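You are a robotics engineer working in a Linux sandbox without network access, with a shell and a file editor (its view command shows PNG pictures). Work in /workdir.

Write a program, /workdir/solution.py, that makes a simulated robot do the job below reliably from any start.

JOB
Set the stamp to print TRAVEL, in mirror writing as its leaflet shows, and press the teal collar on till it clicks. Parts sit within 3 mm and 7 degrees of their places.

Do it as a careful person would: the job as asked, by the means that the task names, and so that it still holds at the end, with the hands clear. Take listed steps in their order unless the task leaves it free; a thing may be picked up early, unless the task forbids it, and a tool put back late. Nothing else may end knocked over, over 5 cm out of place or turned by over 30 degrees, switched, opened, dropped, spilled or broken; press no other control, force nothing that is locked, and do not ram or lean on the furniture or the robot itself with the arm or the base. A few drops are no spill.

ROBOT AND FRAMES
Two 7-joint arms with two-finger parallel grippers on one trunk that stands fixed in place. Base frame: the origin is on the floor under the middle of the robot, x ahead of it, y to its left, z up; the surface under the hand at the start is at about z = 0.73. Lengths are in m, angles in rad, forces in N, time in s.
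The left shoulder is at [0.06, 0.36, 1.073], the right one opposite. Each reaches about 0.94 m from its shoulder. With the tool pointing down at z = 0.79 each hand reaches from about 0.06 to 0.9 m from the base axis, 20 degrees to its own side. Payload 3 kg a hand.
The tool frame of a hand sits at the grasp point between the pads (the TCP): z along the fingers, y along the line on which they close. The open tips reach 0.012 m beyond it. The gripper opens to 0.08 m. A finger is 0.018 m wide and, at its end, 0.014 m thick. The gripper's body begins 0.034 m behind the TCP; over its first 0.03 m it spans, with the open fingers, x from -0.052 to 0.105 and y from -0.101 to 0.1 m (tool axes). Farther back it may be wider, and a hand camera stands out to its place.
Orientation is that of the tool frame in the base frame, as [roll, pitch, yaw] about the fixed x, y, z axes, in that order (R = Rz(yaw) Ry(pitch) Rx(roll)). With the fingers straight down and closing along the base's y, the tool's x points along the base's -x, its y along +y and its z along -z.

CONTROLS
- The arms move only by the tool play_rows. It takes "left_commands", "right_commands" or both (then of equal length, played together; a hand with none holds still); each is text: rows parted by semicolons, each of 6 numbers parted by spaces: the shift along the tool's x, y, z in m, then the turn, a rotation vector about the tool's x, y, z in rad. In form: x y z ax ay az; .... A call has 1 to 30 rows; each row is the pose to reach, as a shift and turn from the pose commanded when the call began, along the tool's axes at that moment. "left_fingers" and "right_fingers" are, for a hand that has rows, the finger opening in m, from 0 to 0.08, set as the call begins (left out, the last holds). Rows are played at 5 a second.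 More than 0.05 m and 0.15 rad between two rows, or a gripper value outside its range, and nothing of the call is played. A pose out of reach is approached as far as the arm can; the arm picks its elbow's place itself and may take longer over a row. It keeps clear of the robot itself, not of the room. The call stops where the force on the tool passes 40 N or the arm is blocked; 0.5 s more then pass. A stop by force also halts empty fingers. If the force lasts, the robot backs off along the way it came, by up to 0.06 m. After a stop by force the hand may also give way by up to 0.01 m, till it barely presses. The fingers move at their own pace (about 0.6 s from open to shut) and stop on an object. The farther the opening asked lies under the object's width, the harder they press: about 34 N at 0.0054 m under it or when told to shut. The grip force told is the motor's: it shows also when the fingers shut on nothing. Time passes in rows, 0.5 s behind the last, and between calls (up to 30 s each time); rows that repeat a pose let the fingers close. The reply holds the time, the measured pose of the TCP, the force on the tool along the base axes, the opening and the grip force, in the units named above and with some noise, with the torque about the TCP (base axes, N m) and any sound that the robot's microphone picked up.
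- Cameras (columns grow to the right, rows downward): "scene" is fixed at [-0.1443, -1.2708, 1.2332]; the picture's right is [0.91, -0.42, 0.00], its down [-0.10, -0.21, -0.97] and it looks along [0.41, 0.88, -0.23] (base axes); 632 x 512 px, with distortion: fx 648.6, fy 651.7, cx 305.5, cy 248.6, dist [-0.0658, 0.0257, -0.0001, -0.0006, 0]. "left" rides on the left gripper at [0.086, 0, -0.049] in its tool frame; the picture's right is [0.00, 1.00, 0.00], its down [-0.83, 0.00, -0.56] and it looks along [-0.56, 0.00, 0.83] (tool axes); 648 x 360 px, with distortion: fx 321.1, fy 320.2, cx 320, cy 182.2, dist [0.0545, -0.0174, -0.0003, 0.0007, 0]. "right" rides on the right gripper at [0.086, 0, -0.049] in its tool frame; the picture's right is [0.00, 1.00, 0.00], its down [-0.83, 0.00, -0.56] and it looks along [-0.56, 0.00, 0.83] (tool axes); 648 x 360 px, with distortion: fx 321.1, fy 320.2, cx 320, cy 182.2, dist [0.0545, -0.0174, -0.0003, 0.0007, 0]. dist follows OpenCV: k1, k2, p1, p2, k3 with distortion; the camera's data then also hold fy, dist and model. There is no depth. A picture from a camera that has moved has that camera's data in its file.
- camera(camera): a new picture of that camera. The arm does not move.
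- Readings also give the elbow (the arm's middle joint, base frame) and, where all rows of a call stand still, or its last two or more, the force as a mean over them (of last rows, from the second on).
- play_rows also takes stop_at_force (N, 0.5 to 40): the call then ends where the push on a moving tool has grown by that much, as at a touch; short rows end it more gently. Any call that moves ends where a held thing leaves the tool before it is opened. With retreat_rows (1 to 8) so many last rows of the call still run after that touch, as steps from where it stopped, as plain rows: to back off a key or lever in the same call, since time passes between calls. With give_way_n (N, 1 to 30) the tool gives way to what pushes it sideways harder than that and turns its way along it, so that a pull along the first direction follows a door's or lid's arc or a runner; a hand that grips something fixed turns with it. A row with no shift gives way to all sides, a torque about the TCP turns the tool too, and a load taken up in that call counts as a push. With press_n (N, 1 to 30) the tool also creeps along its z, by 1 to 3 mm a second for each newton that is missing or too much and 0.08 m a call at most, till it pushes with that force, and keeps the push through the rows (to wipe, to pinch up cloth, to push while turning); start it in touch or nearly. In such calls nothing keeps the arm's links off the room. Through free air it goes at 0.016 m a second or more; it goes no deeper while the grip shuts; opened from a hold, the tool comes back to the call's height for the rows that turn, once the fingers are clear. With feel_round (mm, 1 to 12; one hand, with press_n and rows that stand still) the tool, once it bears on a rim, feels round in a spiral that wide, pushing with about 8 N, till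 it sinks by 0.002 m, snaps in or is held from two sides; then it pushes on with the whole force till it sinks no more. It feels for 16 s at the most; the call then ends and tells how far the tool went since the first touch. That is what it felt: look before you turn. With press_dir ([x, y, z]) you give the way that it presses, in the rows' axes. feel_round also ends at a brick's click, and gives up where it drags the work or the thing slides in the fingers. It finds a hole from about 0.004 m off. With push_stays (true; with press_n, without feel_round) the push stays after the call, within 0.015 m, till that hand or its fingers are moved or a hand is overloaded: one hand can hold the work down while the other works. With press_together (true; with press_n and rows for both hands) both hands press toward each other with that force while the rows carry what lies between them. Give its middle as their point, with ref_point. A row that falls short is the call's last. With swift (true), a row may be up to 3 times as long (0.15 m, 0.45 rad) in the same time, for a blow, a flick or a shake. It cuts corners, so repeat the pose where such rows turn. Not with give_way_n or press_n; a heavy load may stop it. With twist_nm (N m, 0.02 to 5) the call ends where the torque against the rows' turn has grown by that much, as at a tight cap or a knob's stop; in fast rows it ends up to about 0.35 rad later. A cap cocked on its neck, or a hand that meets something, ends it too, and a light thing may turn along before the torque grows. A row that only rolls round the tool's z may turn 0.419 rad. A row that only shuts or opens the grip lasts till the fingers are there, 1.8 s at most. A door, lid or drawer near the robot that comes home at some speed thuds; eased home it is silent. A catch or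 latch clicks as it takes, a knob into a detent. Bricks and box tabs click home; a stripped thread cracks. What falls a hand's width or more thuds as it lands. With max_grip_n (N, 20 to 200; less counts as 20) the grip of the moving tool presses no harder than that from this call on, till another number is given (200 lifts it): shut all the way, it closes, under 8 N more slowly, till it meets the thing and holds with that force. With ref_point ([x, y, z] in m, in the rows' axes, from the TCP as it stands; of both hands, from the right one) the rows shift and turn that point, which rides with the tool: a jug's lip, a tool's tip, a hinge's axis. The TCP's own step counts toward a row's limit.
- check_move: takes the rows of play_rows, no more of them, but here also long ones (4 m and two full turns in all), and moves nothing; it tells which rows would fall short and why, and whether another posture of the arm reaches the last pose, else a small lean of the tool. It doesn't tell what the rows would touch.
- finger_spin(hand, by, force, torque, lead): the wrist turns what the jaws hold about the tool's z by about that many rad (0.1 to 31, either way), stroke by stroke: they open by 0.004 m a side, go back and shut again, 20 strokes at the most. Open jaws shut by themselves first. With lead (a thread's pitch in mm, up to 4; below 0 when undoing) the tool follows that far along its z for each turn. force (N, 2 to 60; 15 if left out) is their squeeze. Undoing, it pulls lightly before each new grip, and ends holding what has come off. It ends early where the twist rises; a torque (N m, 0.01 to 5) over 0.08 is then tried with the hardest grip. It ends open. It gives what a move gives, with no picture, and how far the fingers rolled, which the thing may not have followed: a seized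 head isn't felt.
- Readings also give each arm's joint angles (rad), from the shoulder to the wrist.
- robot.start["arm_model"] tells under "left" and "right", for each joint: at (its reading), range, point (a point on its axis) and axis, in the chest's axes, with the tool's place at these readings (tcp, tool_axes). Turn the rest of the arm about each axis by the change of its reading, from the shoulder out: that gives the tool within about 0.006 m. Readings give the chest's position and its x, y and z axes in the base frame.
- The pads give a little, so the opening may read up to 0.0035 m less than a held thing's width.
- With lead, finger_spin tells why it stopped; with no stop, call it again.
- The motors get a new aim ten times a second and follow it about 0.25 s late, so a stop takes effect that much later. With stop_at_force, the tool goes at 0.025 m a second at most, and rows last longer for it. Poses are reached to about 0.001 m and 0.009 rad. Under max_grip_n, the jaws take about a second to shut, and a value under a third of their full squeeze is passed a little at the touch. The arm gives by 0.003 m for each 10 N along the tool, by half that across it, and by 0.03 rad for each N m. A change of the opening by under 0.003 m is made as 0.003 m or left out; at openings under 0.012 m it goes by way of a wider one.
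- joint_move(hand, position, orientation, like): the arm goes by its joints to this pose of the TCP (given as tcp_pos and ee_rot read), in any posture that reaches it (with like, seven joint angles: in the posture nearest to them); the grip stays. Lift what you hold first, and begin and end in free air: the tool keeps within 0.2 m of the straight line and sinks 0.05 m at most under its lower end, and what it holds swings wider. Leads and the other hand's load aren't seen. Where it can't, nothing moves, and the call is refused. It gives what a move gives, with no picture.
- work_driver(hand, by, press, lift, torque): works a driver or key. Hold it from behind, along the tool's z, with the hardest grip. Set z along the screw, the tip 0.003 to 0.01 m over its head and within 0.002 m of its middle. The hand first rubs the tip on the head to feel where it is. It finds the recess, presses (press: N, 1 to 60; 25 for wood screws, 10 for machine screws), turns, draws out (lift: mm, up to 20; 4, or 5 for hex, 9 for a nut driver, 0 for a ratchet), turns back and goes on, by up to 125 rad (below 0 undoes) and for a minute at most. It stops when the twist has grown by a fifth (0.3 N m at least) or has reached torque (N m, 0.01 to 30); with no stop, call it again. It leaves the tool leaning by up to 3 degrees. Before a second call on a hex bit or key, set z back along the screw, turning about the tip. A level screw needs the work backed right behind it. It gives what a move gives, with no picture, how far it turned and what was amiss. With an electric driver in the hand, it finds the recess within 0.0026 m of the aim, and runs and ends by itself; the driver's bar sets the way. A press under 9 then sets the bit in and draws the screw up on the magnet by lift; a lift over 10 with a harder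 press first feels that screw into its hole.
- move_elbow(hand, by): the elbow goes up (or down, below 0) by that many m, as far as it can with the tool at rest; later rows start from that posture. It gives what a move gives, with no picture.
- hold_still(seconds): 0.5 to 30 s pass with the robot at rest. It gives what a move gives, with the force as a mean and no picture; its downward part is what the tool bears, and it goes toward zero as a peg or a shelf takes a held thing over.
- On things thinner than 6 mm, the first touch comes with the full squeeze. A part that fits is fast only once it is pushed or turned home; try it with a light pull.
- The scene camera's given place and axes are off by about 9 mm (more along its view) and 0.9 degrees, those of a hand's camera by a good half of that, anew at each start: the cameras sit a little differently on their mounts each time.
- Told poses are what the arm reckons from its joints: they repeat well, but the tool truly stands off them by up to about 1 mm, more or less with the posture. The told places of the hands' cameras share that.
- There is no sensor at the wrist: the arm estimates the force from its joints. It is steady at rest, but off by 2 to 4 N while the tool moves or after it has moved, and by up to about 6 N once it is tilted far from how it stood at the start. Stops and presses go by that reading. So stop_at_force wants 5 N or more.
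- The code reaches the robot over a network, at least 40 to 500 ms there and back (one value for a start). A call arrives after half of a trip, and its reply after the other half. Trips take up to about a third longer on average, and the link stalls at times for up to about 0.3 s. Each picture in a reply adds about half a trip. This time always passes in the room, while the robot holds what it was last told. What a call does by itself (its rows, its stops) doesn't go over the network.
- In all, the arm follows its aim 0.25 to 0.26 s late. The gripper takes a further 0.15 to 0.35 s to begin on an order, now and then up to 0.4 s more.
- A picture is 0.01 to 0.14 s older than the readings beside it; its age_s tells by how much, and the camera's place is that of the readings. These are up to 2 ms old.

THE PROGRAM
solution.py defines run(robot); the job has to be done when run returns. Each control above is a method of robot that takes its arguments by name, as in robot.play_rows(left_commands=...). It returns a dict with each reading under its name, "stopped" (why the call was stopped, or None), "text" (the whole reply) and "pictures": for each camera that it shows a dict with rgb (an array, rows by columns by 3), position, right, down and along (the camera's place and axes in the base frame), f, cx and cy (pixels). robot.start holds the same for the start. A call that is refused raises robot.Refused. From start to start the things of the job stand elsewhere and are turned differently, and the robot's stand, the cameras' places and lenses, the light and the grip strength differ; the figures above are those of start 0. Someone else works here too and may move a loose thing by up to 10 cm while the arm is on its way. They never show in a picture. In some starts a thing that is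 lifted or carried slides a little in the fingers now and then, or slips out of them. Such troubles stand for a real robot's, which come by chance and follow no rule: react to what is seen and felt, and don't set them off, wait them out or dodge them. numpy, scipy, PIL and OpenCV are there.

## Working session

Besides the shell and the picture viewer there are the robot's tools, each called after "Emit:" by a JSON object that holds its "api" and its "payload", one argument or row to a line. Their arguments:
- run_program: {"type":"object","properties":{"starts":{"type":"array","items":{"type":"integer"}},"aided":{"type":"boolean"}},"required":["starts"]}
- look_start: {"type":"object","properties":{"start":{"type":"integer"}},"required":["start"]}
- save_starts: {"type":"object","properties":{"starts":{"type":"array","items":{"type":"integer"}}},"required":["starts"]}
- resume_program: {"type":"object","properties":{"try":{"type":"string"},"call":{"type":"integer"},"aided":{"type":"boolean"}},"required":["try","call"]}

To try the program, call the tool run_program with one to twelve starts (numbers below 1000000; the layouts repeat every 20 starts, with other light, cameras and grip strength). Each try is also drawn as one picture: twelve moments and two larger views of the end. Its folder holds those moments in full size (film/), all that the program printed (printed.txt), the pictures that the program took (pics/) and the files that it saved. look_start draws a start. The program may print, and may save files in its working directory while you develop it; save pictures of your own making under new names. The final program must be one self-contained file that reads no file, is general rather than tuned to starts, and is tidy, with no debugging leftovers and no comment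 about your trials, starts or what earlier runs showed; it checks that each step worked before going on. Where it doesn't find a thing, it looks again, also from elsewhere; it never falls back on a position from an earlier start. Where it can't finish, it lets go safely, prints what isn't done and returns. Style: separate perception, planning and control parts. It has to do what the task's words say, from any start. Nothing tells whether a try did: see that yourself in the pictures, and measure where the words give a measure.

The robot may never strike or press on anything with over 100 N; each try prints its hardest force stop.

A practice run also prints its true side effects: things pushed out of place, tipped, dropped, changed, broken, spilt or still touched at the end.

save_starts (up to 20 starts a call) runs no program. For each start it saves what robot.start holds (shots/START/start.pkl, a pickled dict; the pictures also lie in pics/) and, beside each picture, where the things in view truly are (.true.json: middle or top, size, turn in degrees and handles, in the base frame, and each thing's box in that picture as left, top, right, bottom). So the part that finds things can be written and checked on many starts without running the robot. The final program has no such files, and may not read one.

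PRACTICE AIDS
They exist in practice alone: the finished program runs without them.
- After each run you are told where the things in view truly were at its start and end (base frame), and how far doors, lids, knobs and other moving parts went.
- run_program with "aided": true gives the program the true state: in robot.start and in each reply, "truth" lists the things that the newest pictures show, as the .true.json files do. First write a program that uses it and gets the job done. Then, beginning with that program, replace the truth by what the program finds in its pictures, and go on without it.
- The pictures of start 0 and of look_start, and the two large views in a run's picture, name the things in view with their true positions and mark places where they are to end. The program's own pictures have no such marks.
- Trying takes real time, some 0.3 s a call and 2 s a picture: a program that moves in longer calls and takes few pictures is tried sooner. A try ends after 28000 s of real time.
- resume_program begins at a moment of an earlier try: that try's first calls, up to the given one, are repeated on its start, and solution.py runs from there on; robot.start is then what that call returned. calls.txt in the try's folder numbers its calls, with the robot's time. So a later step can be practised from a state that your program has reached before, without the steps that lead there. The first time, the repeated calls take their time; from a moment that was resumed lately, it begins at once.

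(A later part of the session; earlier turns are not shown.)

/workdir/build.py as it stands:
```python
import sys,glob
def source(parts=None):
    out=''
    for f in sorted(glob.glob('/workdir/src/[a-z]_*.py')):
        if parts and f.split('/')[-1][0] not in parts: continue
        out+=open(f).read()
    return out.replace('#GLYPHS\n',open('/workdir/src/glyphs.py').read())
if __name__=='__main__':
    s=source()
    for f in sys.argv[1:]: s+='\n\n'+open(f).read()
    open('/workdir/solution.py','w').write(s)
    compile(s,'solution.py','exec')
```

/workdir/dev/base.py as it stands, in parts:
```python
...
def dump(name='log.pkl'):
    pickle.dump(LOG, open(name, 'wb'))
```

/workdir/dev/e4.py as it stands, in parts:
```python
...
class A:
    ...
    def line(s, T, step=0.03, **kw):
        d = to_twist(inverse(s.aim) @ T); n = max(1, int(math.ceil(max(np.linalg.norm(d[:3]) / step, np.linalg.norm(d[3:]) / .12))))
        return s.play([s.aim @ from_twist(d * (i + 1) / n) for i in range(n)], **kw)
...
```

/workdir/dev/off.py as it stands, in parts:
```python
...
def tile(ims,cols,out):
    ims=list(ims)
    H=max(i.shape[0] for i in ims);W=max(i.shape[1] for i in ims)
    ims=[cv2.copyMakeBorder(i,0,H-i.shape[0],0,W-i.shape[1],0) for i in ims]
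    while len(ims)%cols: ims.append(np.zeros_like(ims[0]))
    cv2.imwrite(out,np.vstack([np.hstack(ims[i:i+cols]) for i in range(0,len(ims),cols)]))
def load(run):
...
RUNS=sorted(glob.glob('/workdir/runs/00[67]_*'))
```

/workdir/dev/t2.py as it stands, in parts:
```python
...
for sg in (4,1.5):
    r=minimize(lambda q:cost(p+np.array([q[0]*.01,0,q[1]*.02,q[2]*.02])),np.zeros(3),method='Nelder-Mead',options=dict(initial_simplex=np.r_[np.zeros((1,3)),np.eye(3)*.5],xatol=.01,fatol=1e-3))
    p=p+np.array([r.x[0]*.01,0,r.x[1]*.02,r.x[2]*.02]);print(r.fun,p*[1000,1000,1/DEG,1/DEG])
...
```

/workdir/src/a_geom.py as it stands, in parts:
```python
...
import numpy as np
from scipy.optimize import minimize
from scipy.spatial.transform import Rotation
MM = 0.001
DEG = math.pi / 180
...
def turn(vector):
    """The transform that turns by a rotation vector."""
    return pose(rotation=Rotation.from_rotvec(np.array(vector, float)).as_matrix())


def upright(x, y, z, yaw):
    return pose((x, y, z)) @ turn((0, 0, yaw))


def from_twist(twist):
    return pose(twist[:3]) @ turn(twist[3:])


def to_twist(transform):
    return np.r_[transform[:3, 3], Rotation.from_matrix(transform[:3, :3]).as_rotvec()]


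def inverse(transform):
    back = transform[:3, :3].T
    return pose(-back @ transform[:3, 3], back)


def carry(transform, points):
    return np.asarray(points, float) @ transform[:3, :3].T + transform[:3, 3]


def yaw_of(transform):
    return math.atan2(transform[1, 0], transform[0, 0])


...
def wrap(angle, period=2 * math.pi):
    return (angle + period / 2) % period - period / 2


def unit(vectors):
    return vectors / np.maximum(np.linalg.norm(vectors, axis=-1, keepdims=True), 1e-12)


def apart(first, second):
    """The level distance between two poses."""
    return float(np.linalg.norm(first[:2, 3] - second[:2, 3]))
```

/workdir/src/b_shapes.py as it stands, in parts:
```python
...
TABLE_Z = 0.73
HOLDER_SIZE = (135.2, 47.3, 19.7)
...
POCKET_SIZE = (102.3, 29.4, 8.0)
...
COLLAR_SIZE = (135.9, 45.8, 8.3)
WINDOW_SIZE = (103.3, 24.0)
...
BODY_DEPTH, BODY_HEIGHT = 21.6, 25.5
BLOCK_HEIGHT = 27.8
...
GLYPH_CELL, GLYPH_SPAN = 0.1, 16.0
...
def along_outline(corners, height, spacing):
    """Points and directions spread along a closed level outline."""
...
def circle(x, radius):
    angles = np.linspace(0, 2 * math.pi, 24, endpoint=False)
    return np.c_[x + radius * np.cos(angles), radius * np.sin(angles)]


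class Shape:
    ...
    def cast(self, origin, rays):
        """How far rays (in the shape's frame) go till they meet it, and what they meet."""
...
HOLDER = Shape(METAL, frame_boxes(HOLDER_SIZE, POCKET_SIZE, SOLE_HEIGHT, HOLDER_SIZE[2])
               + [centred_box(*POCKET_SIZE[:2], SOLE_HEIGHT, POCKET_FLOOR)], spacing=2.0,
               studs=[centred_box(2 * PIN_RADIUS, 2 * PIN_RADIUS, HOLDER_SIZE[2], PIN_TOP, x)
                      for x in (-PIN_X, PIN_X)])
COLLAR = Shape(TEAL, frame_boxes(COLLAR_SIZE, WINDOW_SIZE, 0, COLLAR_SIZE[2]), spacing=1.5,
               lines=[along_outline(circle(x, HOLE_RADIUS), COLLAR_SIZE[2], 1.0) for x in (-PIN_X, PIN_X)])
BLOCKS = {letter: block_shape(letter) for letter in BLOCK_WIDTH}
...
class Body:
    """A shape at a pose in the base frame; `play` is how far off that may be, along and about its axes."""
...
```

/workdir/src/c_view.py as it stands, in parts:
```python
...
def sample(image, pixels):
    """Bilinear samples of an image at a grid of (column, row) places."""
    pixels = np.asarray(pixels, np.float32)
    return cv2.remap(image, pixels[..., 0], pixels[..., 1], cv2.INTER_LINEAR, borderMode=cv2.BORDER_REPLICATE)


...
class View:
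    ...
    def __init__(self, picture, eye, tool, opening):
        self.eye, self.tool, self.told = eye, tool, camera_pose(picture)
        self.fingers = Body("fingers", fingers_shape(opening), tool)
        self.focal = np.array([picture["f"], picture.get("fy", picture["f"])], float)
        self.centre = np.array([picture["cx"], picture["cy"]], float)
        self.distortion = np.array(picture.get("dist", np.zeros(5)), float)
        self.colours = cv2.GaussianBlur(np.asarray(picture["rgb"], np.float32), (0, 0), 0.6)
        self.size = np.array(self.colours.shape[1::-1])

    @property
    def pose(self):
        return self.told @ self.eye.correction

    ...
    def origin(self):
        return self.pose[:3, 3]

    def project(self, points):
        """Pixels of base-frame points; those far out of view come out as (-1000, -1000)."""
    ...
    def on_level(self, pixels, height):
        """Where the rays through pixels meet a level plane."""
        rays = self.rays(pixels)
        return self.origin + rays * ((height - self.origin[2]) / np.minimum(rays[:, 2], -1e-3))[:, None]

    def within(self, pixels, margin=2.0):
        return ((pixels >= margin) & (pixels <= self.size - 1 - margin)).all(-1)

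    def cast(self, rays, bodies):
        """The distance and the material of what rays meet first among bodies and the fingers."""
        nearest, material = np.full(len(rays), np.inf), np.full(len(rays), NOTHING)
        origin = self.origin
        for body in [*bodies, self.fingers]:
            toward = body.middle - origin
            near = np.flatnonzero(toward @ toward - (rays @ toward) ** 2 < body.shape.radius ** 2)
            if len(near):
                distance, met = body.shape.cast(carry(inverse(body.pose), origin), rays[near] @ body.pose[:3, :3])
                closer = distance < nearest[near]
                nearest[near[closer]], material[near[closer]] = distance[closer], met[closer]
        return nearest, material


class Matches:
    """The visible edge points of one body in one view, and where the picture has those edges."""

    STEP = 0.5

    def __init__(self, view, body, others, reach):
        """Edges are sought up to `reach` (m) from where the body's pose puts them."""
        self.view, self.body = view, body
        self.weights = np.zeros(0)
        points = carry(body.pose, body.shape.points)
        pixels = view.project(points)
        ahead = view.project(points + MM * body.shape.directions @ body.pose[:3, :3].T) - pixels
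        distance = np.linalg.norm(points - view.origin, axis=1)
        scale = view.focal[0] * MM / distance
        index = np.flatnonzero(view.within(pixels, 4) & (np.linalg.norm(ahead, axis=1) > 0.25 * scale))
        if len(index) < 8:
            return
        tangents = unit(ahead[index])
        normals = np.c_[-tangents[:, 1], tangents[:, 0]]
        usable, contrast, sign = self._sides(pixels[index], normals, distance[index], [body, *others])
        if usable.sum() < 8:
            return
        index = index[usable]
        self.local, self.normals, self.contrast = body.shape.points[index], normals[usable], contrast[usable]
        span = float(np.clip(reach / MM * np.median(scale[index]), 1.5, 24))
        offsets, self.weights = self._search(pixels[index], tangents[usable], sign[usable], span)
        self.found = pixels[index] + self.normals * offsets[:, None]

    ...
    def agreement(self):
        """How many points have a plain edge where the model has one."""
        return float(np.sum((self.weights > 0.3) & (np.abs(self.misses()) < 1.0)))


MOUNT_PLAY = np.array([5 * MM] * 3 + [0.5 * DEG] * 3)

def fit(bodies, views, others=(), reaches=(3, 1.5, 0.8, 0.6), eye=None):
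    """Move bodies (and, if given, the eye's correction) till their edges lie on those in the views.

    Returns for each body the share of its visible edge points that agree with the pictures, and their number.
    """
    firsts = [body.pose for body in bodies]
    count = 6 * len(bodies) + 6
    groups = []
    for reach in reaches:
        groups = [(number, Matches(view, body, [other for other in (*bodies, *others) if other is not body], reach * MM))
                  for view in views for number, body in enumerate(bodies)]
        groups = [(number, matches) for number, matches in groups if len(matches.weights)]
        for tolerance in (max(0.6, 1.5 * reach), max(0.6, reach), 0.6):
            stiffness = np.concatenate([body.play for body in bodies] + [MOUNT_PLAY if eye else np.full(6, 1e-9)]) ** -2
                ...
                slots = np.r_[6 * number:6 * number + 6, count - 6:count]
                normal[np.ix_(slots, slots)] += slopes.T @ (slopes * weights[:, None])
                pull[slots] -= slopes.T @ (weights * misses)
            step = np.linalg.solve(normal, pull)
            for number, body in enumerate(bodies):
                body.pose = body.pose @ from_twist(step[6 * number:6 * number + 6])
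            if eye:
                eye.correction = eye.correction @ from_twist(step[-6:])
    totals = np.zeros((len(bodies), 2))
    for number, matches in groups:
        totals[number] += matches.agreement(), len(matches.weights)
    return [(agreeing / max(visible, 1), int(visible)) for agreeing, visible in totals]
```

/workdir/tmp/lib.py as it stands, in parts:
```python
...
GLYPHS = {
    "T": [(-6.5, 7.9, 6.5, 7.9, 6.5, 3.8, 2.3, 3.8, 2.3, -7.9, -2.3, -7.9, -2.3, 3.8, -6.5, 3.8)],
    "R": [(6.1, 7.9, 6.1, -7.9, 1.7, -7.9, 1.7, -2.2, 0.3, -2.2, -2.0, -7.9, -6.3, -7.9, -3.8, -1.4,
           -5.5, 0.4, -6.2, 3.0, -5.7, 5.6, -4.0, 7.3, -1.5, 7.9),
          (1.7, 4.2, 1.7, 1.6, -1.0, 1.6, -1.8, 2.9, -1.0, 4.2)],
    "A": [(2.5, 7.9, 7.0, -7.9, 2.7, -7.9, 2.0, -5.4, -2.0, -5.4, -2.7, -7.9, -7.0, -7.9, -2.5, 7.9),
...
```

```bash
cd /workdir && python3 - <<'EOF'
s=open('src/c_view.py').read()
s=s.replace('''        self.size = np.array(self.colours.shape[1::-1])
''','''        self.size = np.array(self.colours.shape[1::-1])
        red, green, blue = np.moveaxis(np.log(self.colours + 10), -1, 0)
        self.redness, self.woodiness, self.tealness = red - 2 * green + blue, red - blue, green - red
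''')
s=s.replace('''        return nearest, material


class Matches''','''        return nearest, material

    def shows(self, points, bodies=(), margin=2.0):
        """Which points lie in the picture with none of the bodies and no finger before them."""
        shown = self.within(self.project(points), margin)
        toward = points[shown] - self.origin
        shown[shown] = self.cast(unit(toward), bodies)[0] > np.linalg.norm(toward, axis=-1)
        return shown


class Matches''')
s=s.replace('''        self.local, self.normals, self.contrast = body.shape.points[index], normals[usable], contrast[usable]
''','''        self.local, self.normals, self.contrast = body.shape.points[index], normals[usable], contrast[usable]
        self.crosswise = np.abs(body.shape.directions[index, 1]) > 0.9
''')
s=s.replace('''        """How many points have a plain edge where the model has one."""
        return float(np.sum((self.weights > 0.3) & (np.abs(self.misses()) < 1.0)))


MOUNT_PLAY''','''        agrees = (self.weights > 0.3) & (np.abs(self.misses()) < 1.0)
        return len(agrees), agrees.sum(), self.crosswise.sum(), agrees[self.crosswise].sum()


class Agreement:
    """How many edge points of a body are in sight, and the share of them that the pictures bear out.

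    `ends` is that share for the edges that run along the body's y and so fix its place along x.
    """

    def __init__(self, count, agreeing, end_count, ends_agreeing):
        self.count = int(count)
        self.share = agreeing / max(count, 20)
        self.ends = ends_agreeing / max(end_count, 20)


MOUNT_PLAY''')
s=s.replace('''
    Returns for each body the share of its visible edge points that agree with the pictures, and their number.
''','''
    Returns an Agreement for each body.
''')
s=s.replace('''    totals = np.zeros((len(bodies), 2))
    for number, matches in groups:
        totals[number] += matches.agreement(), len(matches.weights)
    return [(agreeing / max(visible, 1), int(visible)) for agreeing, visible in totals]''','''    totals = np.zeros((len(bodies), 4))
    for number, matches in groups:
        totals[number] += matches.agreement()
    return [Agreement(*total) for total in totals]''')
open('src/c_view.py','w').write(s)
s=open('src/a_geom.py').read()
s=s.replace("from scipy.optimize import minimize","from scipy.optimize import least_squares, linear_sum_assignment, minimize")
open('src/a_geom.py','w').write(s)
s=open('src/b_shapes.py').read()
s=s.replace('''#GLYPHS
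''','''LEAFLET_SIZE, LEAFLET_LEAN = (420.0, 306.0), 30 * DEG

# The leaflet's teal drawings: corners to the right of and up from the middle of its lower edge.
LEAFLET_DRAWINGS = (((-191, 91), (-107, 80), (-111, 56), (-195, 67)),
                    ((-86, 109), (42, 92), (35, 54), (-92, 71)),
                    ((58, 93), (193, 92), (193, 47), (57, 48)))

#GLYPHS
''')
open('src/b_shapes.py','w').write(s)
EOF
cat > src/d_find.py <<'EOF'


# ======================================================================
# Perception: finding the things
# ======================================================================

def level_grid(centre, half, cell, height):
    """A square grid of points on a level plane: rows along y, columns along x."""
    steps = np.arange(-half, half + 1) * cell
    x, y = np.meshgrid(centre[0] + steps, centre[1] + steps)
    return np.stack([x, y, np.full_like(x, height)], axis=-1)


def patches(mask, least):
    """The pixels (column, row) of each connected patch of a mask."""
    count, labels, stats, _ = cv2.connectedComponentsWithStats(mask.astype(np.uint8))
    return [np.argwhere(labels == label)[:, ::-1].astype(float)
            for label in range(1, count) if stats[label, cv2.CC_STAT_AREA] >= least]


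def within_work_area(points):
    return (points[..., 0] > 0.15) & (points[..., 0] < 0.95) & (np.abs(points[..., 1]) < 0.7)


class Leaflet:
    """The leaning card. Its frame lies in the middle of its lower edge, with x pointing behind it."""

    def __init__(self, x, y, yaw):
        self.pose = upright(x, y, TABLE_Z, yaw)

    @staticmethod
    def printed(places):
        """Places on the card's face (mm) in its frame."""
        right, up = np.asarray(places, float).T * MM
        return np.c_[up * math.sin(LEAFLET_LEAN), -right, up * math.cos(LEAFLET_LEAN)]

    def clearance(self, points):
        """How far points keep from the card and its stand; below zero they are inside."""
        x, y, z = np.moveaxis(carry(inverse(self.pose), points), -1, 0)
        before = z * math.sin(LEAFLET_LEAN) - x * math.cos(LEAFLET_LEAN)
        beside = np.abs(y) - LEAFLET_SIZE[0] * MM / 2
        above = z - LEAFLET_SIZE[1] * MM * math.cos(LEAFLET_LEAN)
        gaps = np.stack([before, beside, above])
        return np.linalg.norm(np.maximum(gaps, 0), axis=0) + np.minimum(gaps.max(0), 0)

    def hides(self, origin, points):
        along = np.linspace(0.5, 1, 6).reshape((-1,) + (1,) * points.ndim)
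        return (self.clearance(origin + along * (points - origin)) < 3 * MM).any(0)


def find_leaflet(views):
    """The leaflet whose teal drawings best explain the pictures, or None."""
    probes, signs, middles = [], [], []
    for corners in LEAFLET_DRAWINGS:
        points, directions = along_outline(corners, 0, 8.0)
        inward = np.c_[directions[:, 1], -directions[:, 0]]
        probes += [points[:, :2] + 3 * inward, points[:, :2] - 5 * inward]
        signs += [np.ones(len(points)), -np.ones(len(points))]
        middles.append(np.mean(corners, axis=0))
    probes, signs = Leaflet.printed(np.concatenate(probes)), np.concatenate(signs)
    masks = [cv2.GaussianBlur((view.tealness > 0.25).astype(np.float32), (0, 0), 1.5) for view in views]

    def misfit(place):
        points, total = carry(upright(place[0], place[1], TABLE_Z, place[2]), probes), 0.0
        for view, mask in zip(views, masks):
            pixels = view.project(points)
            shown = view.within(pixels)
            total += np.sum(((sample(mask, pixels[None])[0] - 0.5) * signs)[shown])
        return -total

    guesses = []
    for view, mask in zip(views, masks):
        for pixels, middle in itertools.product(patches(mask > 0.5, 250), Leaflet.printed(middles)):
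            point = view.on_level((pixels.min(0) + pixels.max(0)) / 2, TABLE_Z + middle[2])[0]
            for yaw in np.arange(-36, 37, 12) * DEG:
                guesses.append((*(point - carry(turn((0, 0, yaw)), middle))[:2], yaw))
    results = [minimize(misfit, guess, method="Nelder-Mead",
                        options={"initial_simplex": np.vstack([guess, guess + np.diag([0.01, 0.01, 0.08])]),
                                 "xatol": 5e-4, "fatol": 0.5})
               for guess in np.array(sorted(guesses, key=misfit)[:6])]
    best = min(results, key=lambda result: result.fun, default=None)
    return Leaflet(*best.x) if best is not None and best.fun < -40 else None


LETTER_CELL, LETTER_HALF = 0.6, 22
LETTER_YAWS = np.arange(72) * 5 * DEG
LETTER_LEVEL = (BODY_HEIGHT + BLOCK_HEIGHT) / 2 * MM


def letter_templates():
    """Each letter at each yaw, drawn about its centroid; and those centroids in the blocks' frames."""
    grid = level_grid((0, 0), LETTER_HALF, LETTER_CELL, 0)
    templates, centroids = [], {}
    for letter, shape in BLOCKS.items():
        centroid = np.r_[np.argwhere(shape.glyph).mean(0)[::-1] * GLYPH_CELL - GLYPH_SPAN, 0]
        centroids[letter] = centroid * MM
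        smooth = cv2.GaussianBlur(shape.glyph.astype(np.float32), (0, 0), 2.5)
        for yaw in LETTER_YAWS:
            cells = (carry(upright(*centroid, -yaw), grid)[..., :2] + GLYPH_SPAN) / GLYPH_CELL
            templates.append(sample(smooth, cells))
    return np.concatenate(templates), centroids


TEMPLATES, CENTROIDS = letter_templates()


class Spot:
    """A patch of red in a view that may be the letter of a block standing on `floor`."""

    def __init__(self, view, pixels, floor):
        self.view, self.floor = view, floor
        self.pixel = view.project(view.on_level(pixels, floor + LETTER_LEVEL).mean(0))

    @property
    def point(self):
        return self.view.on_level(self.pixel, self.floor + LETTER_LEVEL)[0]

    @property
    def footprint(self):
        """What a step to the right and one down by a pixel cover on the letter (mm)."""
        points = self.view.on_level(self.pixel + np.array([(0, 0), (1, 0), (0, 1)]), self.floor + LETTER_LEVEL)
        return (points[1:, :2] - points[0, :2]) / MM

    @property
    def sharpness(self):
        """Pixels to a square millimetre of the letter."""
        return 1 / abs(np.linalg.det(self.footprint))

    def read(self):
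        """How well each letter (rows) fits at each yaw (columns), from -1 to 1."""
        grid = level_grid(self.point, LETTER_HALF, LETTER_CELL * MM, self.floor + LETTER_LEVEL)
        seen = np.maximum(sample(self.view.redness, self.view.project(grid)), 0).ravel()
        ray = self.point - self.view.origin
        smear = np.round(ray[:2] / ray[2] * (BLOCK_HEIGHT - BODY_HEIGHT) / 2 / LETTER_CELL * 0.8).astype(int)
        sides = cv2.line(np.zeros((11, 11), np.uint8), tuple((5 - smear).tolist()), tuple((5 + smear).tolist()), 1)
        steps = level_grid((0, 0), 6, LETTER_CELL, 0)[..., :2] @ np.linalg.inv(self.footprint)
        blur = np.exp(-0.5 * np.sum(steps ** 2, axis=-1) / 1.2 ** 2)
        drawn = cv2.filter2D(cv2.dilate(TEMPLATES, sides), -1, blur).reshape(-1, len(seen))
        scores = unit(drawn - drawn.mean(1, keepdims=True)) @ unit(seen - seen.mean())
        return scores.reshape(len(BLOCKS), len(LETTER_YAWS))


def find_spots(view, leaflet, floor=TABLE_Z):
    """The letters that a view shows whole."""
    spots = []
    for pixels in patches(view.redness > 0.22, 12):
        columns, rows = pixels.astype(int).T
        points = view.on_level(pixels, floor + LETTER_LEVEL)
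        width = np.ptp(points[:, :2], axis=0) / MM
        if view.redness[rows, columns].max() < 0.33 or not 9 < width.max() < 28:
            continue
        spot = Spot(view, pixels, floor)
        ring = spot.point + np.c_[circle(0, 10.5 * MM), np.zeros(24)]
        if (within_work_area(spot.point) and 40 < len(pixels) / spot.sharpness < 320 and view.shows(ring).all()
                and np.median(sample(view.woodiness, view.project(ring)[None])) > 0.2
                and not (leaflet and leaflet.hides(view.origin, spot.point))):
            spots.append(spot)
    return spots


def group_spots(spots, reach):
    """Spots gathered by the block that they show, the sharpest first."""
    groups = []
    for spot in sorted(spots, key=lambda spot: -spot.sharpness):
        near = [group for group in groups if np.linalg.norm(group[0].point - spot.point) < reach]
        if near:
            near[0].append(spot)
        else:
            groups.append([spot])
    return groups


def align_eyes(spots):
    """Correct the eyes so that the spots of each block fall together."""
    groups = [group for group in group_spots(spots, 0.028) if len(group) > 1]
    eyes = list(dict.fromkeys(spot.view.eye for spot in spots))

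    def misses(values):
        for eye, twist in zip(eyes, values.reshape(-1, 6)):
            eye.correction = from_twist(twist * MOUNT_PLAY)
        found = [values * 0.5]
        for group in groups:
            points = np.array([spot.point for spot in group])
            middle = np.average(points, axis=0, weights=[spot.sharpness for spot in group])
            found += [spot.view.project(middle) - spot.pixel for spot in group]
        return np.concatenate(found)

    if groups:
        misses(least_squares(misses, np.zeros(6 * len(eyes)), loss="soft_l1", f_scale=0.7, diff_step=1e-4).x)


def read_group(group):
    """The joint reading of the spots of one block."""
    best = group[:3]
    return np.average([spot.read() for spot in best], axis=0, weights=[spot.sharpness ** 2 for spot in best])


def block_at(spot, letter, scores):
    """The block that a spot shows if it is that letter."""
    yaw = LETTER_YAWS[scores[list(BLOCKS).index(letter)].argmax()]
    return Body(letter, BLOCKS[letter], upright(*spot.point[:2], spot.floor, yaw) @ pose(-CENTROIDS[letter]))


FRAME_CELL = 1.5 * MM


def frame_candidates(view, kind, leaflet):
    """Likely poses of the holder or the collar in a view, as (score, pose), by the edges of its top."""
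    outer, inner = (HOLDER_SIZE, POCKET_SIZE) if kind is HOLDER else (COLLAR_SIZE, WINDOW_SIZE)
    height = TABLE_Z + outer[2] * MM
    half = int(min(0.3, 1.3 * (view.origin[2] - height) + 0.03) / FRAME_CELL)
    grid = level_grid(view.on_level(view.centre, height)[0], half, FRAME_CELL, height)
    pixels = view.project(grid)
    usable = view.shows(grid) & within_work_area(grid)
    if leaflet:
        usable &= ~leaflet.hides(view.origin, grid)
    teal = (sample(view.tealness, pixels) > 0.25).astype(np.float32)
    near_teal = cv2.dilate(teal, np.ones((5, 5), np.uint8)) > 0
    usable &= near_teal if kind is COLLAR else ~near_teal
    if usable.sum() < 300:
        return []
    shade = cv2.GaussianBlur(sample(np.log(view.colours[..., 0] + 15), pixels), (0, 0), 0.6)
    slope_y, slope_x = (part * usable for part in np.gradient(shade))
    sizes = np.array([outer[:2], inner[:2]]) * MM / FRAME_CELL / 2
    best, best_yaw = np.zeros(shade.shape, np.float32), np.zeros(shade.shape)
    for yaw in np.arange(0, 180, 3) * DEG:
        axes = turn((0, 0, yaw))[:2, :2].T
        slopes = [np.abs(slope_x * x + slope_y * y).astype(np.float32) for x, y in axes]
        score = 1.0
        for across, along in ((0, 1), (1, 0)):
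            edges = cv2.dilate(np.clip((slopes[across] - 2 * slopes[along]) / 0.03, 0, 1), np.ones((2, 2), np.uint8))
            stencil = np.zeros((103, 103), np.float32)
            for size, side in itertools.product(sizes, (-1, 1)):
                ends = [51.5 + side * size[across] * axes[across] + end * size[along] * axes[along] for end in (-1, 1)]
                cv2.line(stencil, *(tuple(np.round(end).astype(int).tolist()) for end in ends), 1.0)
            score = score * np.maximum(cv2.filter2D(edges, -1, stencil / stencil.sum(), borderType=cv2.BORDER_CONSTANT), 0)
        best_yaw[score > best] = yaw
        best = np.maximum(best, score)
    peaks = np.argwhere((best == cv2.dilate(best, np.ones((7, 7), np.uint8))) & (best > 0.06))
    found = [(float(best[row, column]), upright(*grid[row, column, :2], TABLE_Z, best_yaw[row, column]))
             for row, column in peaks]
    return sorted(found, key=lambda candidate: -candidate[0])[:3]
EOF
cat > dev/t4.py <<'EOF'
from off import *
for run in RUNS:
    V,B,leaf,eyes,L=load(run);n=10 if '006' in run else 12
    S=V[:n];t0=time.time()
    lf=find_leaflet(S);t1=time.time()
    spots=[s for v in S for s in find_spots(v,lf)]
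    align_eyes(spots);t2=time.time()
    lf2=find_leaflet(S)
    G=group_spots(spots,.015);out=[]
    for g in G:
        sc=read_group(g);o=np.argsort(-sc.max(1));l=list(BLOCKS)[o[0]];b=block_at(g[0],l,sc)
        near=min((k for k in B if len(k)==1),key=lambda k:apart(B[k].pose,b.pose));d=apart(B[near].pose,b.pose)*1000
        out.append('%s%s/%d %.2f+%.2f %.0fmm %d'%(l,'' if l==near else '!'+near,len(g),sc.max(),sc.max()-sc[o[1]].max(),d,wrap(yaw_of(b.pose)-yaw_of(B[near].pose),math.pi*(1 if l in 'OS' else 2))/DEG))
    e=lambda l:None if l is None else (to_twist(inverse(leaf)@l.pose)[[0,1,5]]*1000).round()
    print(run[-3:],'leaf',e(lf),e(lf2),'t %.1f %.1f'%(t1-t0,t2-t1),' | '.join(out),flush=True)
EOF
cd dev && python3 t4.py
```

```text
100 leaf [ 2. -2. 12.] [ 3. -1.  3.] t 0.6 0.4 S/4 0.94+0.08 1mm 0 | V/6 0.93+0.04 1mm -2 | R/8 0.94+0.03 1mm 0 | E/5 0.92+0.02 1mm 2 | T/4 0.87+0.07 1mm 0 | O/4 0.93+0.13 1mm 1 | A/7 0.92+0.00 1mm -1 | L/1 0.90+0.09 2mm -2
101 leaf [ -2.  -2. -40.] [ 2. -0. -8.] t 0.5 0.4 S/4 0.94+0.08 1mm 0 | L/5 0.92+0.09 1mm 3 | R/2 0.94+0.03 0mm 0 | T/6 0.90+0.08 1mm 2 | E/7 0.92+0.01 1mm 0 | O/4 0.91+0.11 0mm 1 | V!A/3 0.87+0.00 1mm -178 | V/5 0.84+0.00 1mm -2
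102 leaf [ 6. -7. -4.] [ 2. -1. -3.] t 0.8 0.5 E/10 0.91+0.03 1mm 1 | L/3 0.89+0.09 0mm 0 | R/4 0.94+0.03 0mm 2 | A/6 0.92+0.01 2mm -2 | S/3 0.92+0.05 1mm -5 | O/7 0.95+0.15 0mm 1 | V/3 0.85+0.03 2mm 2 | T/4 0.81+0.05 2mm 0
103 leaf [ 6. -4. 20.] [ 2. -1. -6.] t 0.8 0.6 L/8 0.93+0.09 1mm -1 | A/8 0.93+0.02 1mm 0 | E/4 0.91+0.01 1mm 3 | T/9 0.93+0.08 1mm 0 | S/7 0.94+0.07 1mm 0 | V/2 0.90+0.03 2mm 3 | R/6 0.93+0.02 1mm 0 | O/4 0.94+0.10 0mm -9
105 leaf [ 7. -0. 19.] [ 2. -0. -1.] t 0.8 0.6 V/9 0.91+0.04 0mm 0 | A/9 0.93+0.01 0mm 0 | L/6 0.93+0.10 1mm 0 | S/5 0.93+0.08 1mm 0 | E/5 0.92+0.06 1mm -4 | O/7 0.92+0.13 0mm 5 | R/7 0.93+0.01 0mm 2 | T/3 0.84+0.05 1mm 5 | S!O/1 0.86+0.02 442mm -38
107 leaf [ 8.  0. -7.] [ 1. -1.  6.] t 0.7 0.5 R/6 0.94+0.04 0mm 2 | E/9 0.93+0.03 0mm 2 | A/5 0.93+0.01 1mm 1 | O/7 0.94+0.14 0mm 1 | L/7 0.89+0.07 1mm 0 | V/8 0.91+0.03 0mm -1 | S/3 0.94+0.05 1mm 0 | T/1 0.87+0.08 1mm 2 | L!O/1 0.63+0.03 362mm 171 | S!O/1 0.82+0.01 425mm -44
108 leaf [ -7.   2. -54.] [ 1. -1. -7.] t 0.6 0.4 S/4 0.95+0.07 1mm 0 | L/4 0.94+0.11 1mm -1 | O/6 0.94+0.11 1mm 5 | R/5 0.95+0.03 1mm -2 | V/6 0.92+0.03 1mm 0 | E/5 0.90+0.00 1mm 2 | V!A/1 0.93+0.00 1mm 178 | T/1 0.88+0.03 1mm -2
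109 leaf [-4. -7. 47.] [ 1. -2.  8.] t 0.8 0.6 V/8 0.95+0.05 1mm 0 | T/6 0.92+0.08 1mm -2 | R/5 0.96+0.07 0mm 2 | O/7 0.94+0.14 1mm 1 | A/6 0.93+0.01 1mm -1 | S/4 0.93+0.06 1mm 0 | L/3 0.90+0.05 1mm 0 | S!E/4 0.92+0.02 1mm 2 | S!O/1 0.89+0.02 440mm -43
110 leaf [ 7. -2.  3.] [2. 0. 9.] t 0.7 0.5 A/3 0.90+0.00 2mm 1 | E/8 0.92+0.04 2mm -2 | V/7 0.90+0.03 2mm 2 | O/7 0.93+0.14 1mm 1 | L/7 0.90+0.08 2mm 0 | S/3 0.92+0.05 2mm 0 | S!R/2 0.93+0.00 2mm 10 | T/3 0.84+0.03 3mm 0
112 leaf [10.  0.  1.] [ 1. -2.  6.] t 0.6 0.5 L/6 0.91+0.09 1mm 0 | T/5 0.93+0.09 0mm 2 | A/8 0.94+0.01 0mm 1 | S!O/2 0.93+0.06 399mm -79 | R/7 0.94+0.03 1mm 2 | O/6 0.96+0.13 0mm 1 | V/5 0.89+0.01 1mm 2 | S/3 0.94+0.04 0mm -5 | E/4 0.91+0.00 0mm 0 | S!O/1 0.94+0.03 504mm -49 | L!O/1 0.70+0.03 354mm -9 | S!O/1 0.84+0.01 428mm -38
113 leaf [ 3. -3. -3.] [ 1. -1.  6.] t 0.7 0.4 L/4 0.93+0.11 0mm 2 | E/6 0.91+0.03 0mm 2 | T/6 0.90+0.06 1mm 0 | R/8 0.94+0.03 0mm 1 | A/5 0.93+0.00 0mm -2 | V/6 0.90+0.03 1mm -1 | S/3 0.94+0.04 0mm 0 | O/3 0.93+0.13 0mm 5
116 leaf [ -2.  -4. -13.] [ 2. -1. -5.] t 0.6 0.5 R/2 0.98+0.08 1mm 2 | V/9 0.92+0.03 1mm 0 | E/5 0.94+0.03 0mm 0 | L/7 0.94+0.10 1mm 0 | A/7 0.94+0.01 1mm -2 | S/7 0.96+0.07 1mm -5 | T/5 0.90+0.03 0mm -1 | O/3 0.95+0.09 1mm -9
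117 leaf [  1.   5. -16.] [ 2. -1. -8.] t 0.7 0.5 L/3 0.93+0.11 2mm -3 | O/5 0.95+0.16 1mm 1 | R/10 0.93+0.04 1mm 0 | S/5 0.93+0.08 1mm -5 | A/6 0.91+0.01 1mm 2 | T/8 0.90+0.05 1mm -1 | E/7 0.91+0.02 1mm 2 | V/5 0.86+0.00 1mm 0
119 leaf [ 2. -8.  4.] [ 1. -1.  5.] t 0.7 0.6 V/6 0.95+0.05 0mm -1 | R/8 0.97+0.06 0mm 0 | E/9 0.93+0.03 1mm 2 | S/4 0.94+0.06 0mm 0 | O/5 0.96+0.14 1mm 5 | T/7 0.89+0.07 1mm -1 | A/2 0.92+0.00 1mm 0 | L/2 0.91+0.06 1mm 2
```

```bash
cd /workdir && cat > dev/t5.py <<'EOF'
from off import *
D=[]
for run in RUNS:
    V,B,leaf,eyes,L=load(run);n=10 if '006' in run else 12
    S=V[:n]
    lf=Leaflet(*leaf[:2,3],yaw_of(leaf))
    spots=[s for v in S for s in find_spots(v,lf)]
    align_eyes(spots)
    pickle.dump({k:e.correction for k,e in eyes.items()},open('/workdir/tmp/eye%s.pkl'%run[-3:],'wb'))
    for i,v in enumerate(V):
        for s in find_spots(v,lf):
            near=min((k for k in B if len(k)==1),key=lambda k:np.linalg.norm(B[k].pose[:2,3]-s.point[:2]))
            if np.linalg.norm(B[near].pose[:2,3]-s.point[:2])>.01: continue
            grid=level_grid(s.point,30,LETTER_CELL*MM,s.floor+LETTER_LEVEL)
            D.append(dict(run=run[-3:],i=i,l=near,yaw=yaw_of(B[near].pose),col=sample(v.colours,v.project(grid)),ray=s.point-v.origin,fp=s.footprint,sharp=s.sharpness))
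pickle.dump(D,open('/workdir/tmp/spots.pkl','wb'));print(len(D))
ims=[]
import random;random.seed(1)
for lo,hi in((0,.5),(.5,1),(1,2),(2,30)):
    c=[d for d in D if lo<d['sharp']<hi and d['l'] in 'AVER'];print(lo,hi,len(c));random.shuffle(c)
    for k in range(2):
      for d in c[:14]:
        r,g,b=np.moveaxis(np.log(d['col']+10),-1,0)
        im=d['col'][::-1,:,::-1]*1.4 if k==0 else np.repeat(((r-2*g+b)[::-1]*200+50)[...,None],3,2)
        ims.append(cv2.resize(np.clip(im,0,255).astype('u1'),None,fx=2,fy=2))
tile(ims,14,'/workdir/tmp/a.png')
EOF
cd dev && python3 t5.py
```

```text
798
0 0.5 48
0.5 1 174
1 2 142
2 30 96
```

View /workdir/tmp/a.png

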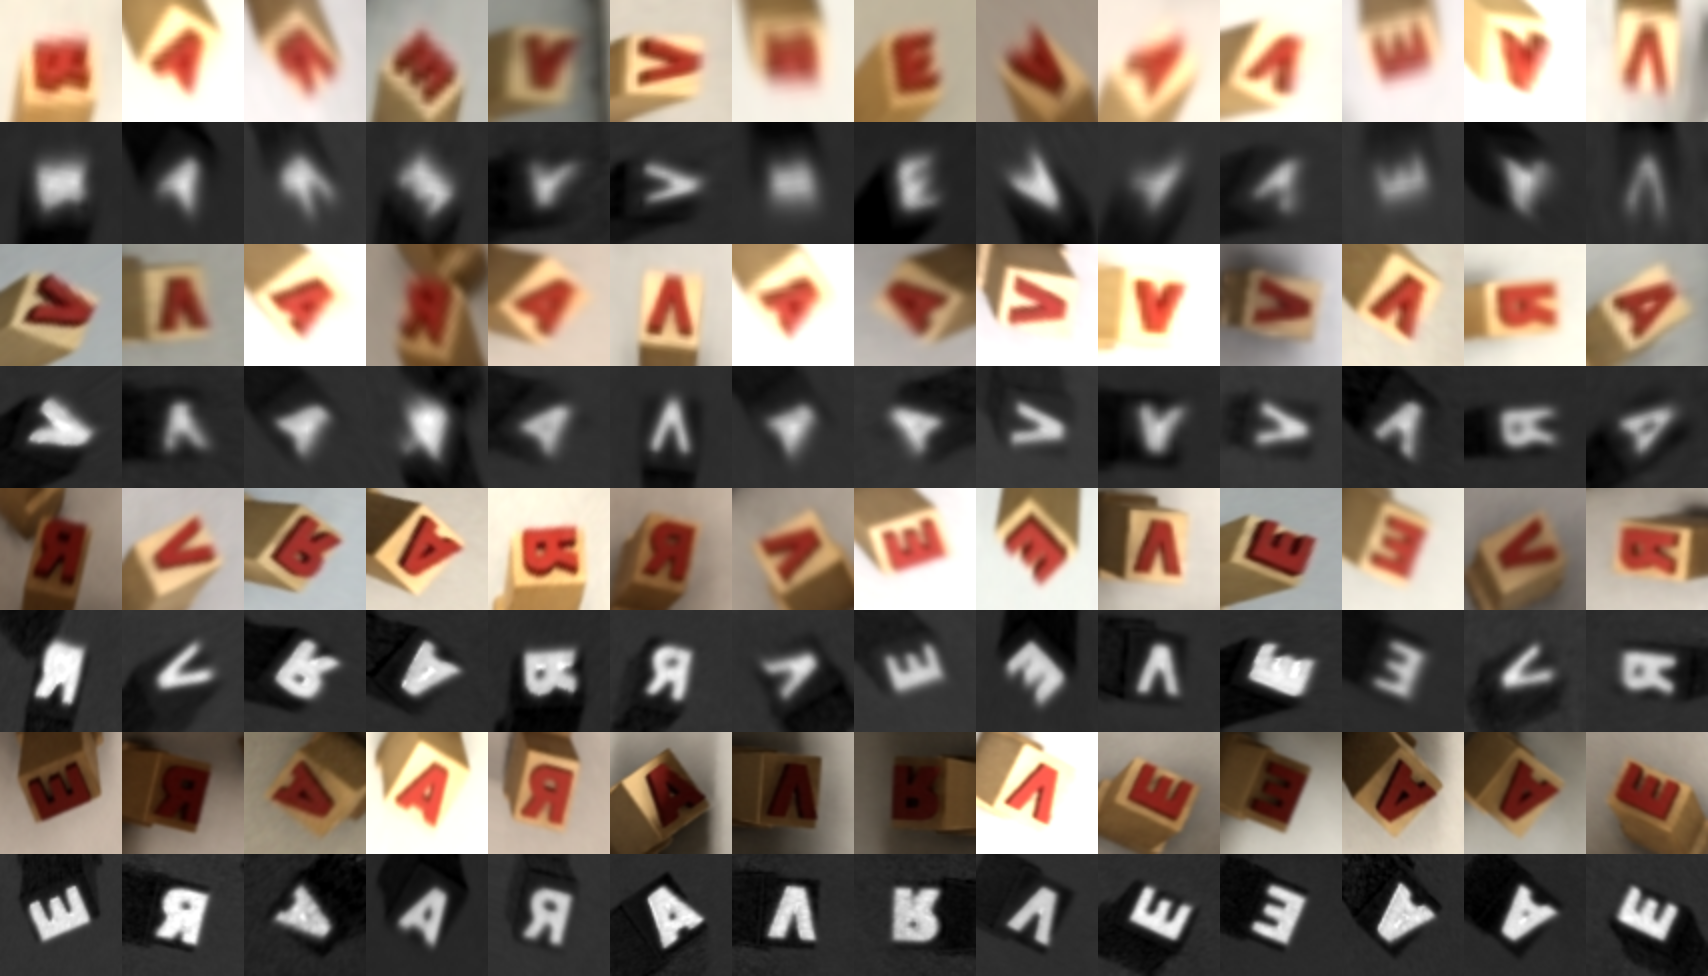

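```bash
cd /workdir && cat > dev/t6.py <<'EOF'
from off import *
D=pickle.load(open('/workdir/tmp/spots.pkl','rb'))
LET=list(BLOCKS)
def read(d,sig,sm,clip,power):
    c=d['col'];ch=c[...,0]-2*c[...,1]+c[...,2]
    if power: ch=ch/(c.sum(2)+30)**power
    ch=ch/np.percentile(ch,99);ch=np.maximum(ch,clip)-clip
    g=level_grid((0,0),30,1,0)[...,:2];w=np.maximum(ch-.25,0)*(np.linalg.norm(g,axis=-1)<22)
    cen=(g*w[...,None]).sum((0,1))/w.sum()
    ray=d['ray'];smear=np.round(ray[:2]/ray[2]*1.15/LETTER_CELL*sm).astype(int)
    sides=cv2.line(np.zeros((11,11),np.uint8),tuple((5-smear).tolist()),tuple((5+smear).tolist()),1)
    steps=level_grid((0,0),6,LETTER_CELL,0)[...,:2]@np.linalg.inv(d['fp'])
    blur=np.exp(-.5*np.sum(steps**2,-1)/sig**2)
    drawn=cv2.filter2D(cv2.dilate(TEMPLATES,sides) if sm else TEMPLATES,-1,blur).reshape(-1,45*45)
    drawn=unit(drawn-drawn.mean(1,keepdims=True))
    seen=np.array([sample(ch.astype('f4'),level_grid(cen+30+s,22,1,0)[...,:2]).ravel() for s in np.array(list(itertools.product((-.8,0,.8),repeat=2)))])
    return (drawn@unit(seen-seen.mean(1,keepdims=True)).T).max(1).reshape(8,72)
for cfg in [(1.2,0,0,0),(1.2,.5,0,0),(1.2,0,.1,0),(1.5,0,0,0),(1.2,.5,0,.5),(1.0,0,0,0)]:
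    R=[]
    for d in D[::2]:
        sc=read(d,*cfg);m=sc.max(1);k=LET.index(d['l']);o=np.delete(m,k).max()
        R.append((d['sharp'],m[k],m[k]-o,abs(wrap(LETTER_YAWS[sc[k].argmax()]-d['yaw'],math.pi*(1 if d['l'] in 'OS' else 2)))/DEG))
    R=np.array(R);print(cfg)
    for lo,hi in((0,.5),(.5,1),(1,2),(2,30)):
        r=R[(R[:,0]>lo)&(R[:,0]<hi)];print('  ',lo,len(r),'score',np.percentile(r[:,1],[0,50]),'margin',np.percentile(r[:,2]*100,[0,5,50]),'wrong',(r[:,2]<0).sum(),'yaw',np.percentile(r[:,3],[90,100]))
EOF
cd dev && python3 t6.py
```

```text
(1.2, 0, 0, 0)
   0 30 score [0.96 0.98] margin [-0.42  0.06  1.61] wrong 1 yaw [5. 8.]
   0.5 168 score [0.95 0.99] margin [0.1  1.44 4.3 ] wrong 0 yaw [ 6. 14.]
   1 123 score [0.97 0.99] margin [1.18 2.14 5.94] wrong 0 yaw [3. 6.]
   2 78 score [0.9  0.99] margin [-1.08  3.03  7.92] wrong 1 yaw [3. 5.]
(1.2, 0.5, 0, 0)
   0 30 score [0.94 0.97] margin [-0.83 -0.27  0.92] wrong 6 yaw [5. 5.]
   0.5 168 score [0.92 0.98] margin [-0.59  0.48  3.54] wrong 2 yaw [ 5. 14.]
   1 123 score [0.95 0.98] margin [-0.85  0.79  4.78] wrong 1 yaw [ 3. 11.]
   2 78 score [0.89 0.98] margin [-1.36  1.59  6.48] wrong 1 yaw [3. 5.]
(1.2, 0, 0.1, 0)
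   0 30 score [0.93 0.97] margin [-0.75 -0.23  1.47] wrong 2 yaw [5. 8.]
   0.5 168 score [0.9  0.98] margin [-0.49  1.31  4.25] wrong 2 yaw [ 6. 14.]
   1 123 score [0.95 0.98] margin [0.47 2.09 5.89] wrong 0 yaw [3. 6.]
   2 78 score [0.85 0.99] margin [-2.91  3.01  8.2 ] wrong 1 yaw [3. 5.]
(1.5, 0, 0, 0)
   0 30 score [0.96 0.98] margin [-0.36 -0.04  1.52] wrong 2 yaw [5. 8.]
   0.5 168 score [0.94 0.99] margin [0.   1.15 3.65] wrong 0 yaw [ 6. 14.]
   1 123 score [0.97 0.99] margin [0.72 1.67 5.19] wrong 0 yaw [3. 6.]
   2 78 score [0.91 0.99] margin [-1.22  2.69  7.42] wrong 1 yaw [3. 5.]
(1.2, 0.5, 0, 0.5)
   0 30 score [0.92 0.96] margin [-1.83 -1.07  0.84] wrong 5 yaw [5. 8.]
   0.5 168 score [0.91 0.97] margin [-1.49  0.28  3.44] wrong 5 yaw [ 4.3 14. ]
   1 123 score [0.94 0.98] margin [-1.84  0.57  4.48] wrong 1 yaw [ 3. 11.]
   2 78 score [0.95 0.98] margin [0.41 1.36 6.61] wrong 0 yaw [3. 6.]
(1.0, 0, 0, 0)
   0 30 score [0.95 0.98] margin [-0.49  0.14  1.75] wrong 2 yaw [5. 5.]
   0.5 168 score [0.94 0.99] margin [-0.06  1.74  4.81] wrong 1 yaw [ 6. 14.]
   1 123 score [0.96 0.99] margin [1.44 2.42 6.3 ] wrong 0 yaw [ 3. 11.]
   2 78 score [0.9  0.99] margin [-1.    3.22  8.11] wrong 1 yaw [3. 5.]
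```

```bash
cd /workdir/dev && sed -i 's/^for cfg in .*/for cfg in [(1.1,0,0,.3),(1.1,0,0,.5),(1.1,0,-.1,.3)]:/; s/D\[::2\]/D/' t6.py && python3 t6.py
```

```text
(1.1, 0, 0, 0.3)
   0 69 score [0.95 0.98] margin [-1.55 -0.49  1.77] wrong 5 yaw [5. 9.]
   0.5 346 score [0.94 0.99] margin [-0.56  1.45  4.76] wrong 2 yaw [ 6. 14.]
   1 233 score [0.95 0.99] margin [0.1  2.18 6.16] wrong 0 yaw [3. 9.]
   2 150 score [0.95 0.99] margin [1.11 2.94 7.79] wrong 0 yaw [3. 5.]
(1.1, 0, 0, 0.5)
   0 69 score [0.94 0.97] margin [-1.76 -0.55  1.69] wrong 7 yaw [5. 9.]
   0.5 346 score [0.93 0.98] margin [-0.95  1.39  4.76] wrong 2 yaw [ 6. 14.]
   1 233 score [0.95 0.99] margin [-0.69  2.06  6.07] wrong 1 yaw [3. 9.]
   2 150 score [0.95 0.99] margin [2.23 2.81 7.73] wrong 0 yaw [3. 5.]
(1.1, 0, -0.1, 0.3)
   0 69 score [0.96 0.98] margin [-0.85 -0.42  1.86] wrong 5 yaw [5. 9.]
   0.5 346 score [0.96 0.99] margin [-0.01  1.46  4.8 ] wrong 1 yaw [ 6. 14.]
   1 233 score [0.96 0.99] margin [0.84 2.17 6.2 ] wrong 0 yaw [3. 9.]
   2 150 score [0.95 0.99] margin [1.79 2.93 7.46] wrong 0 yaw [3. 5.]
```

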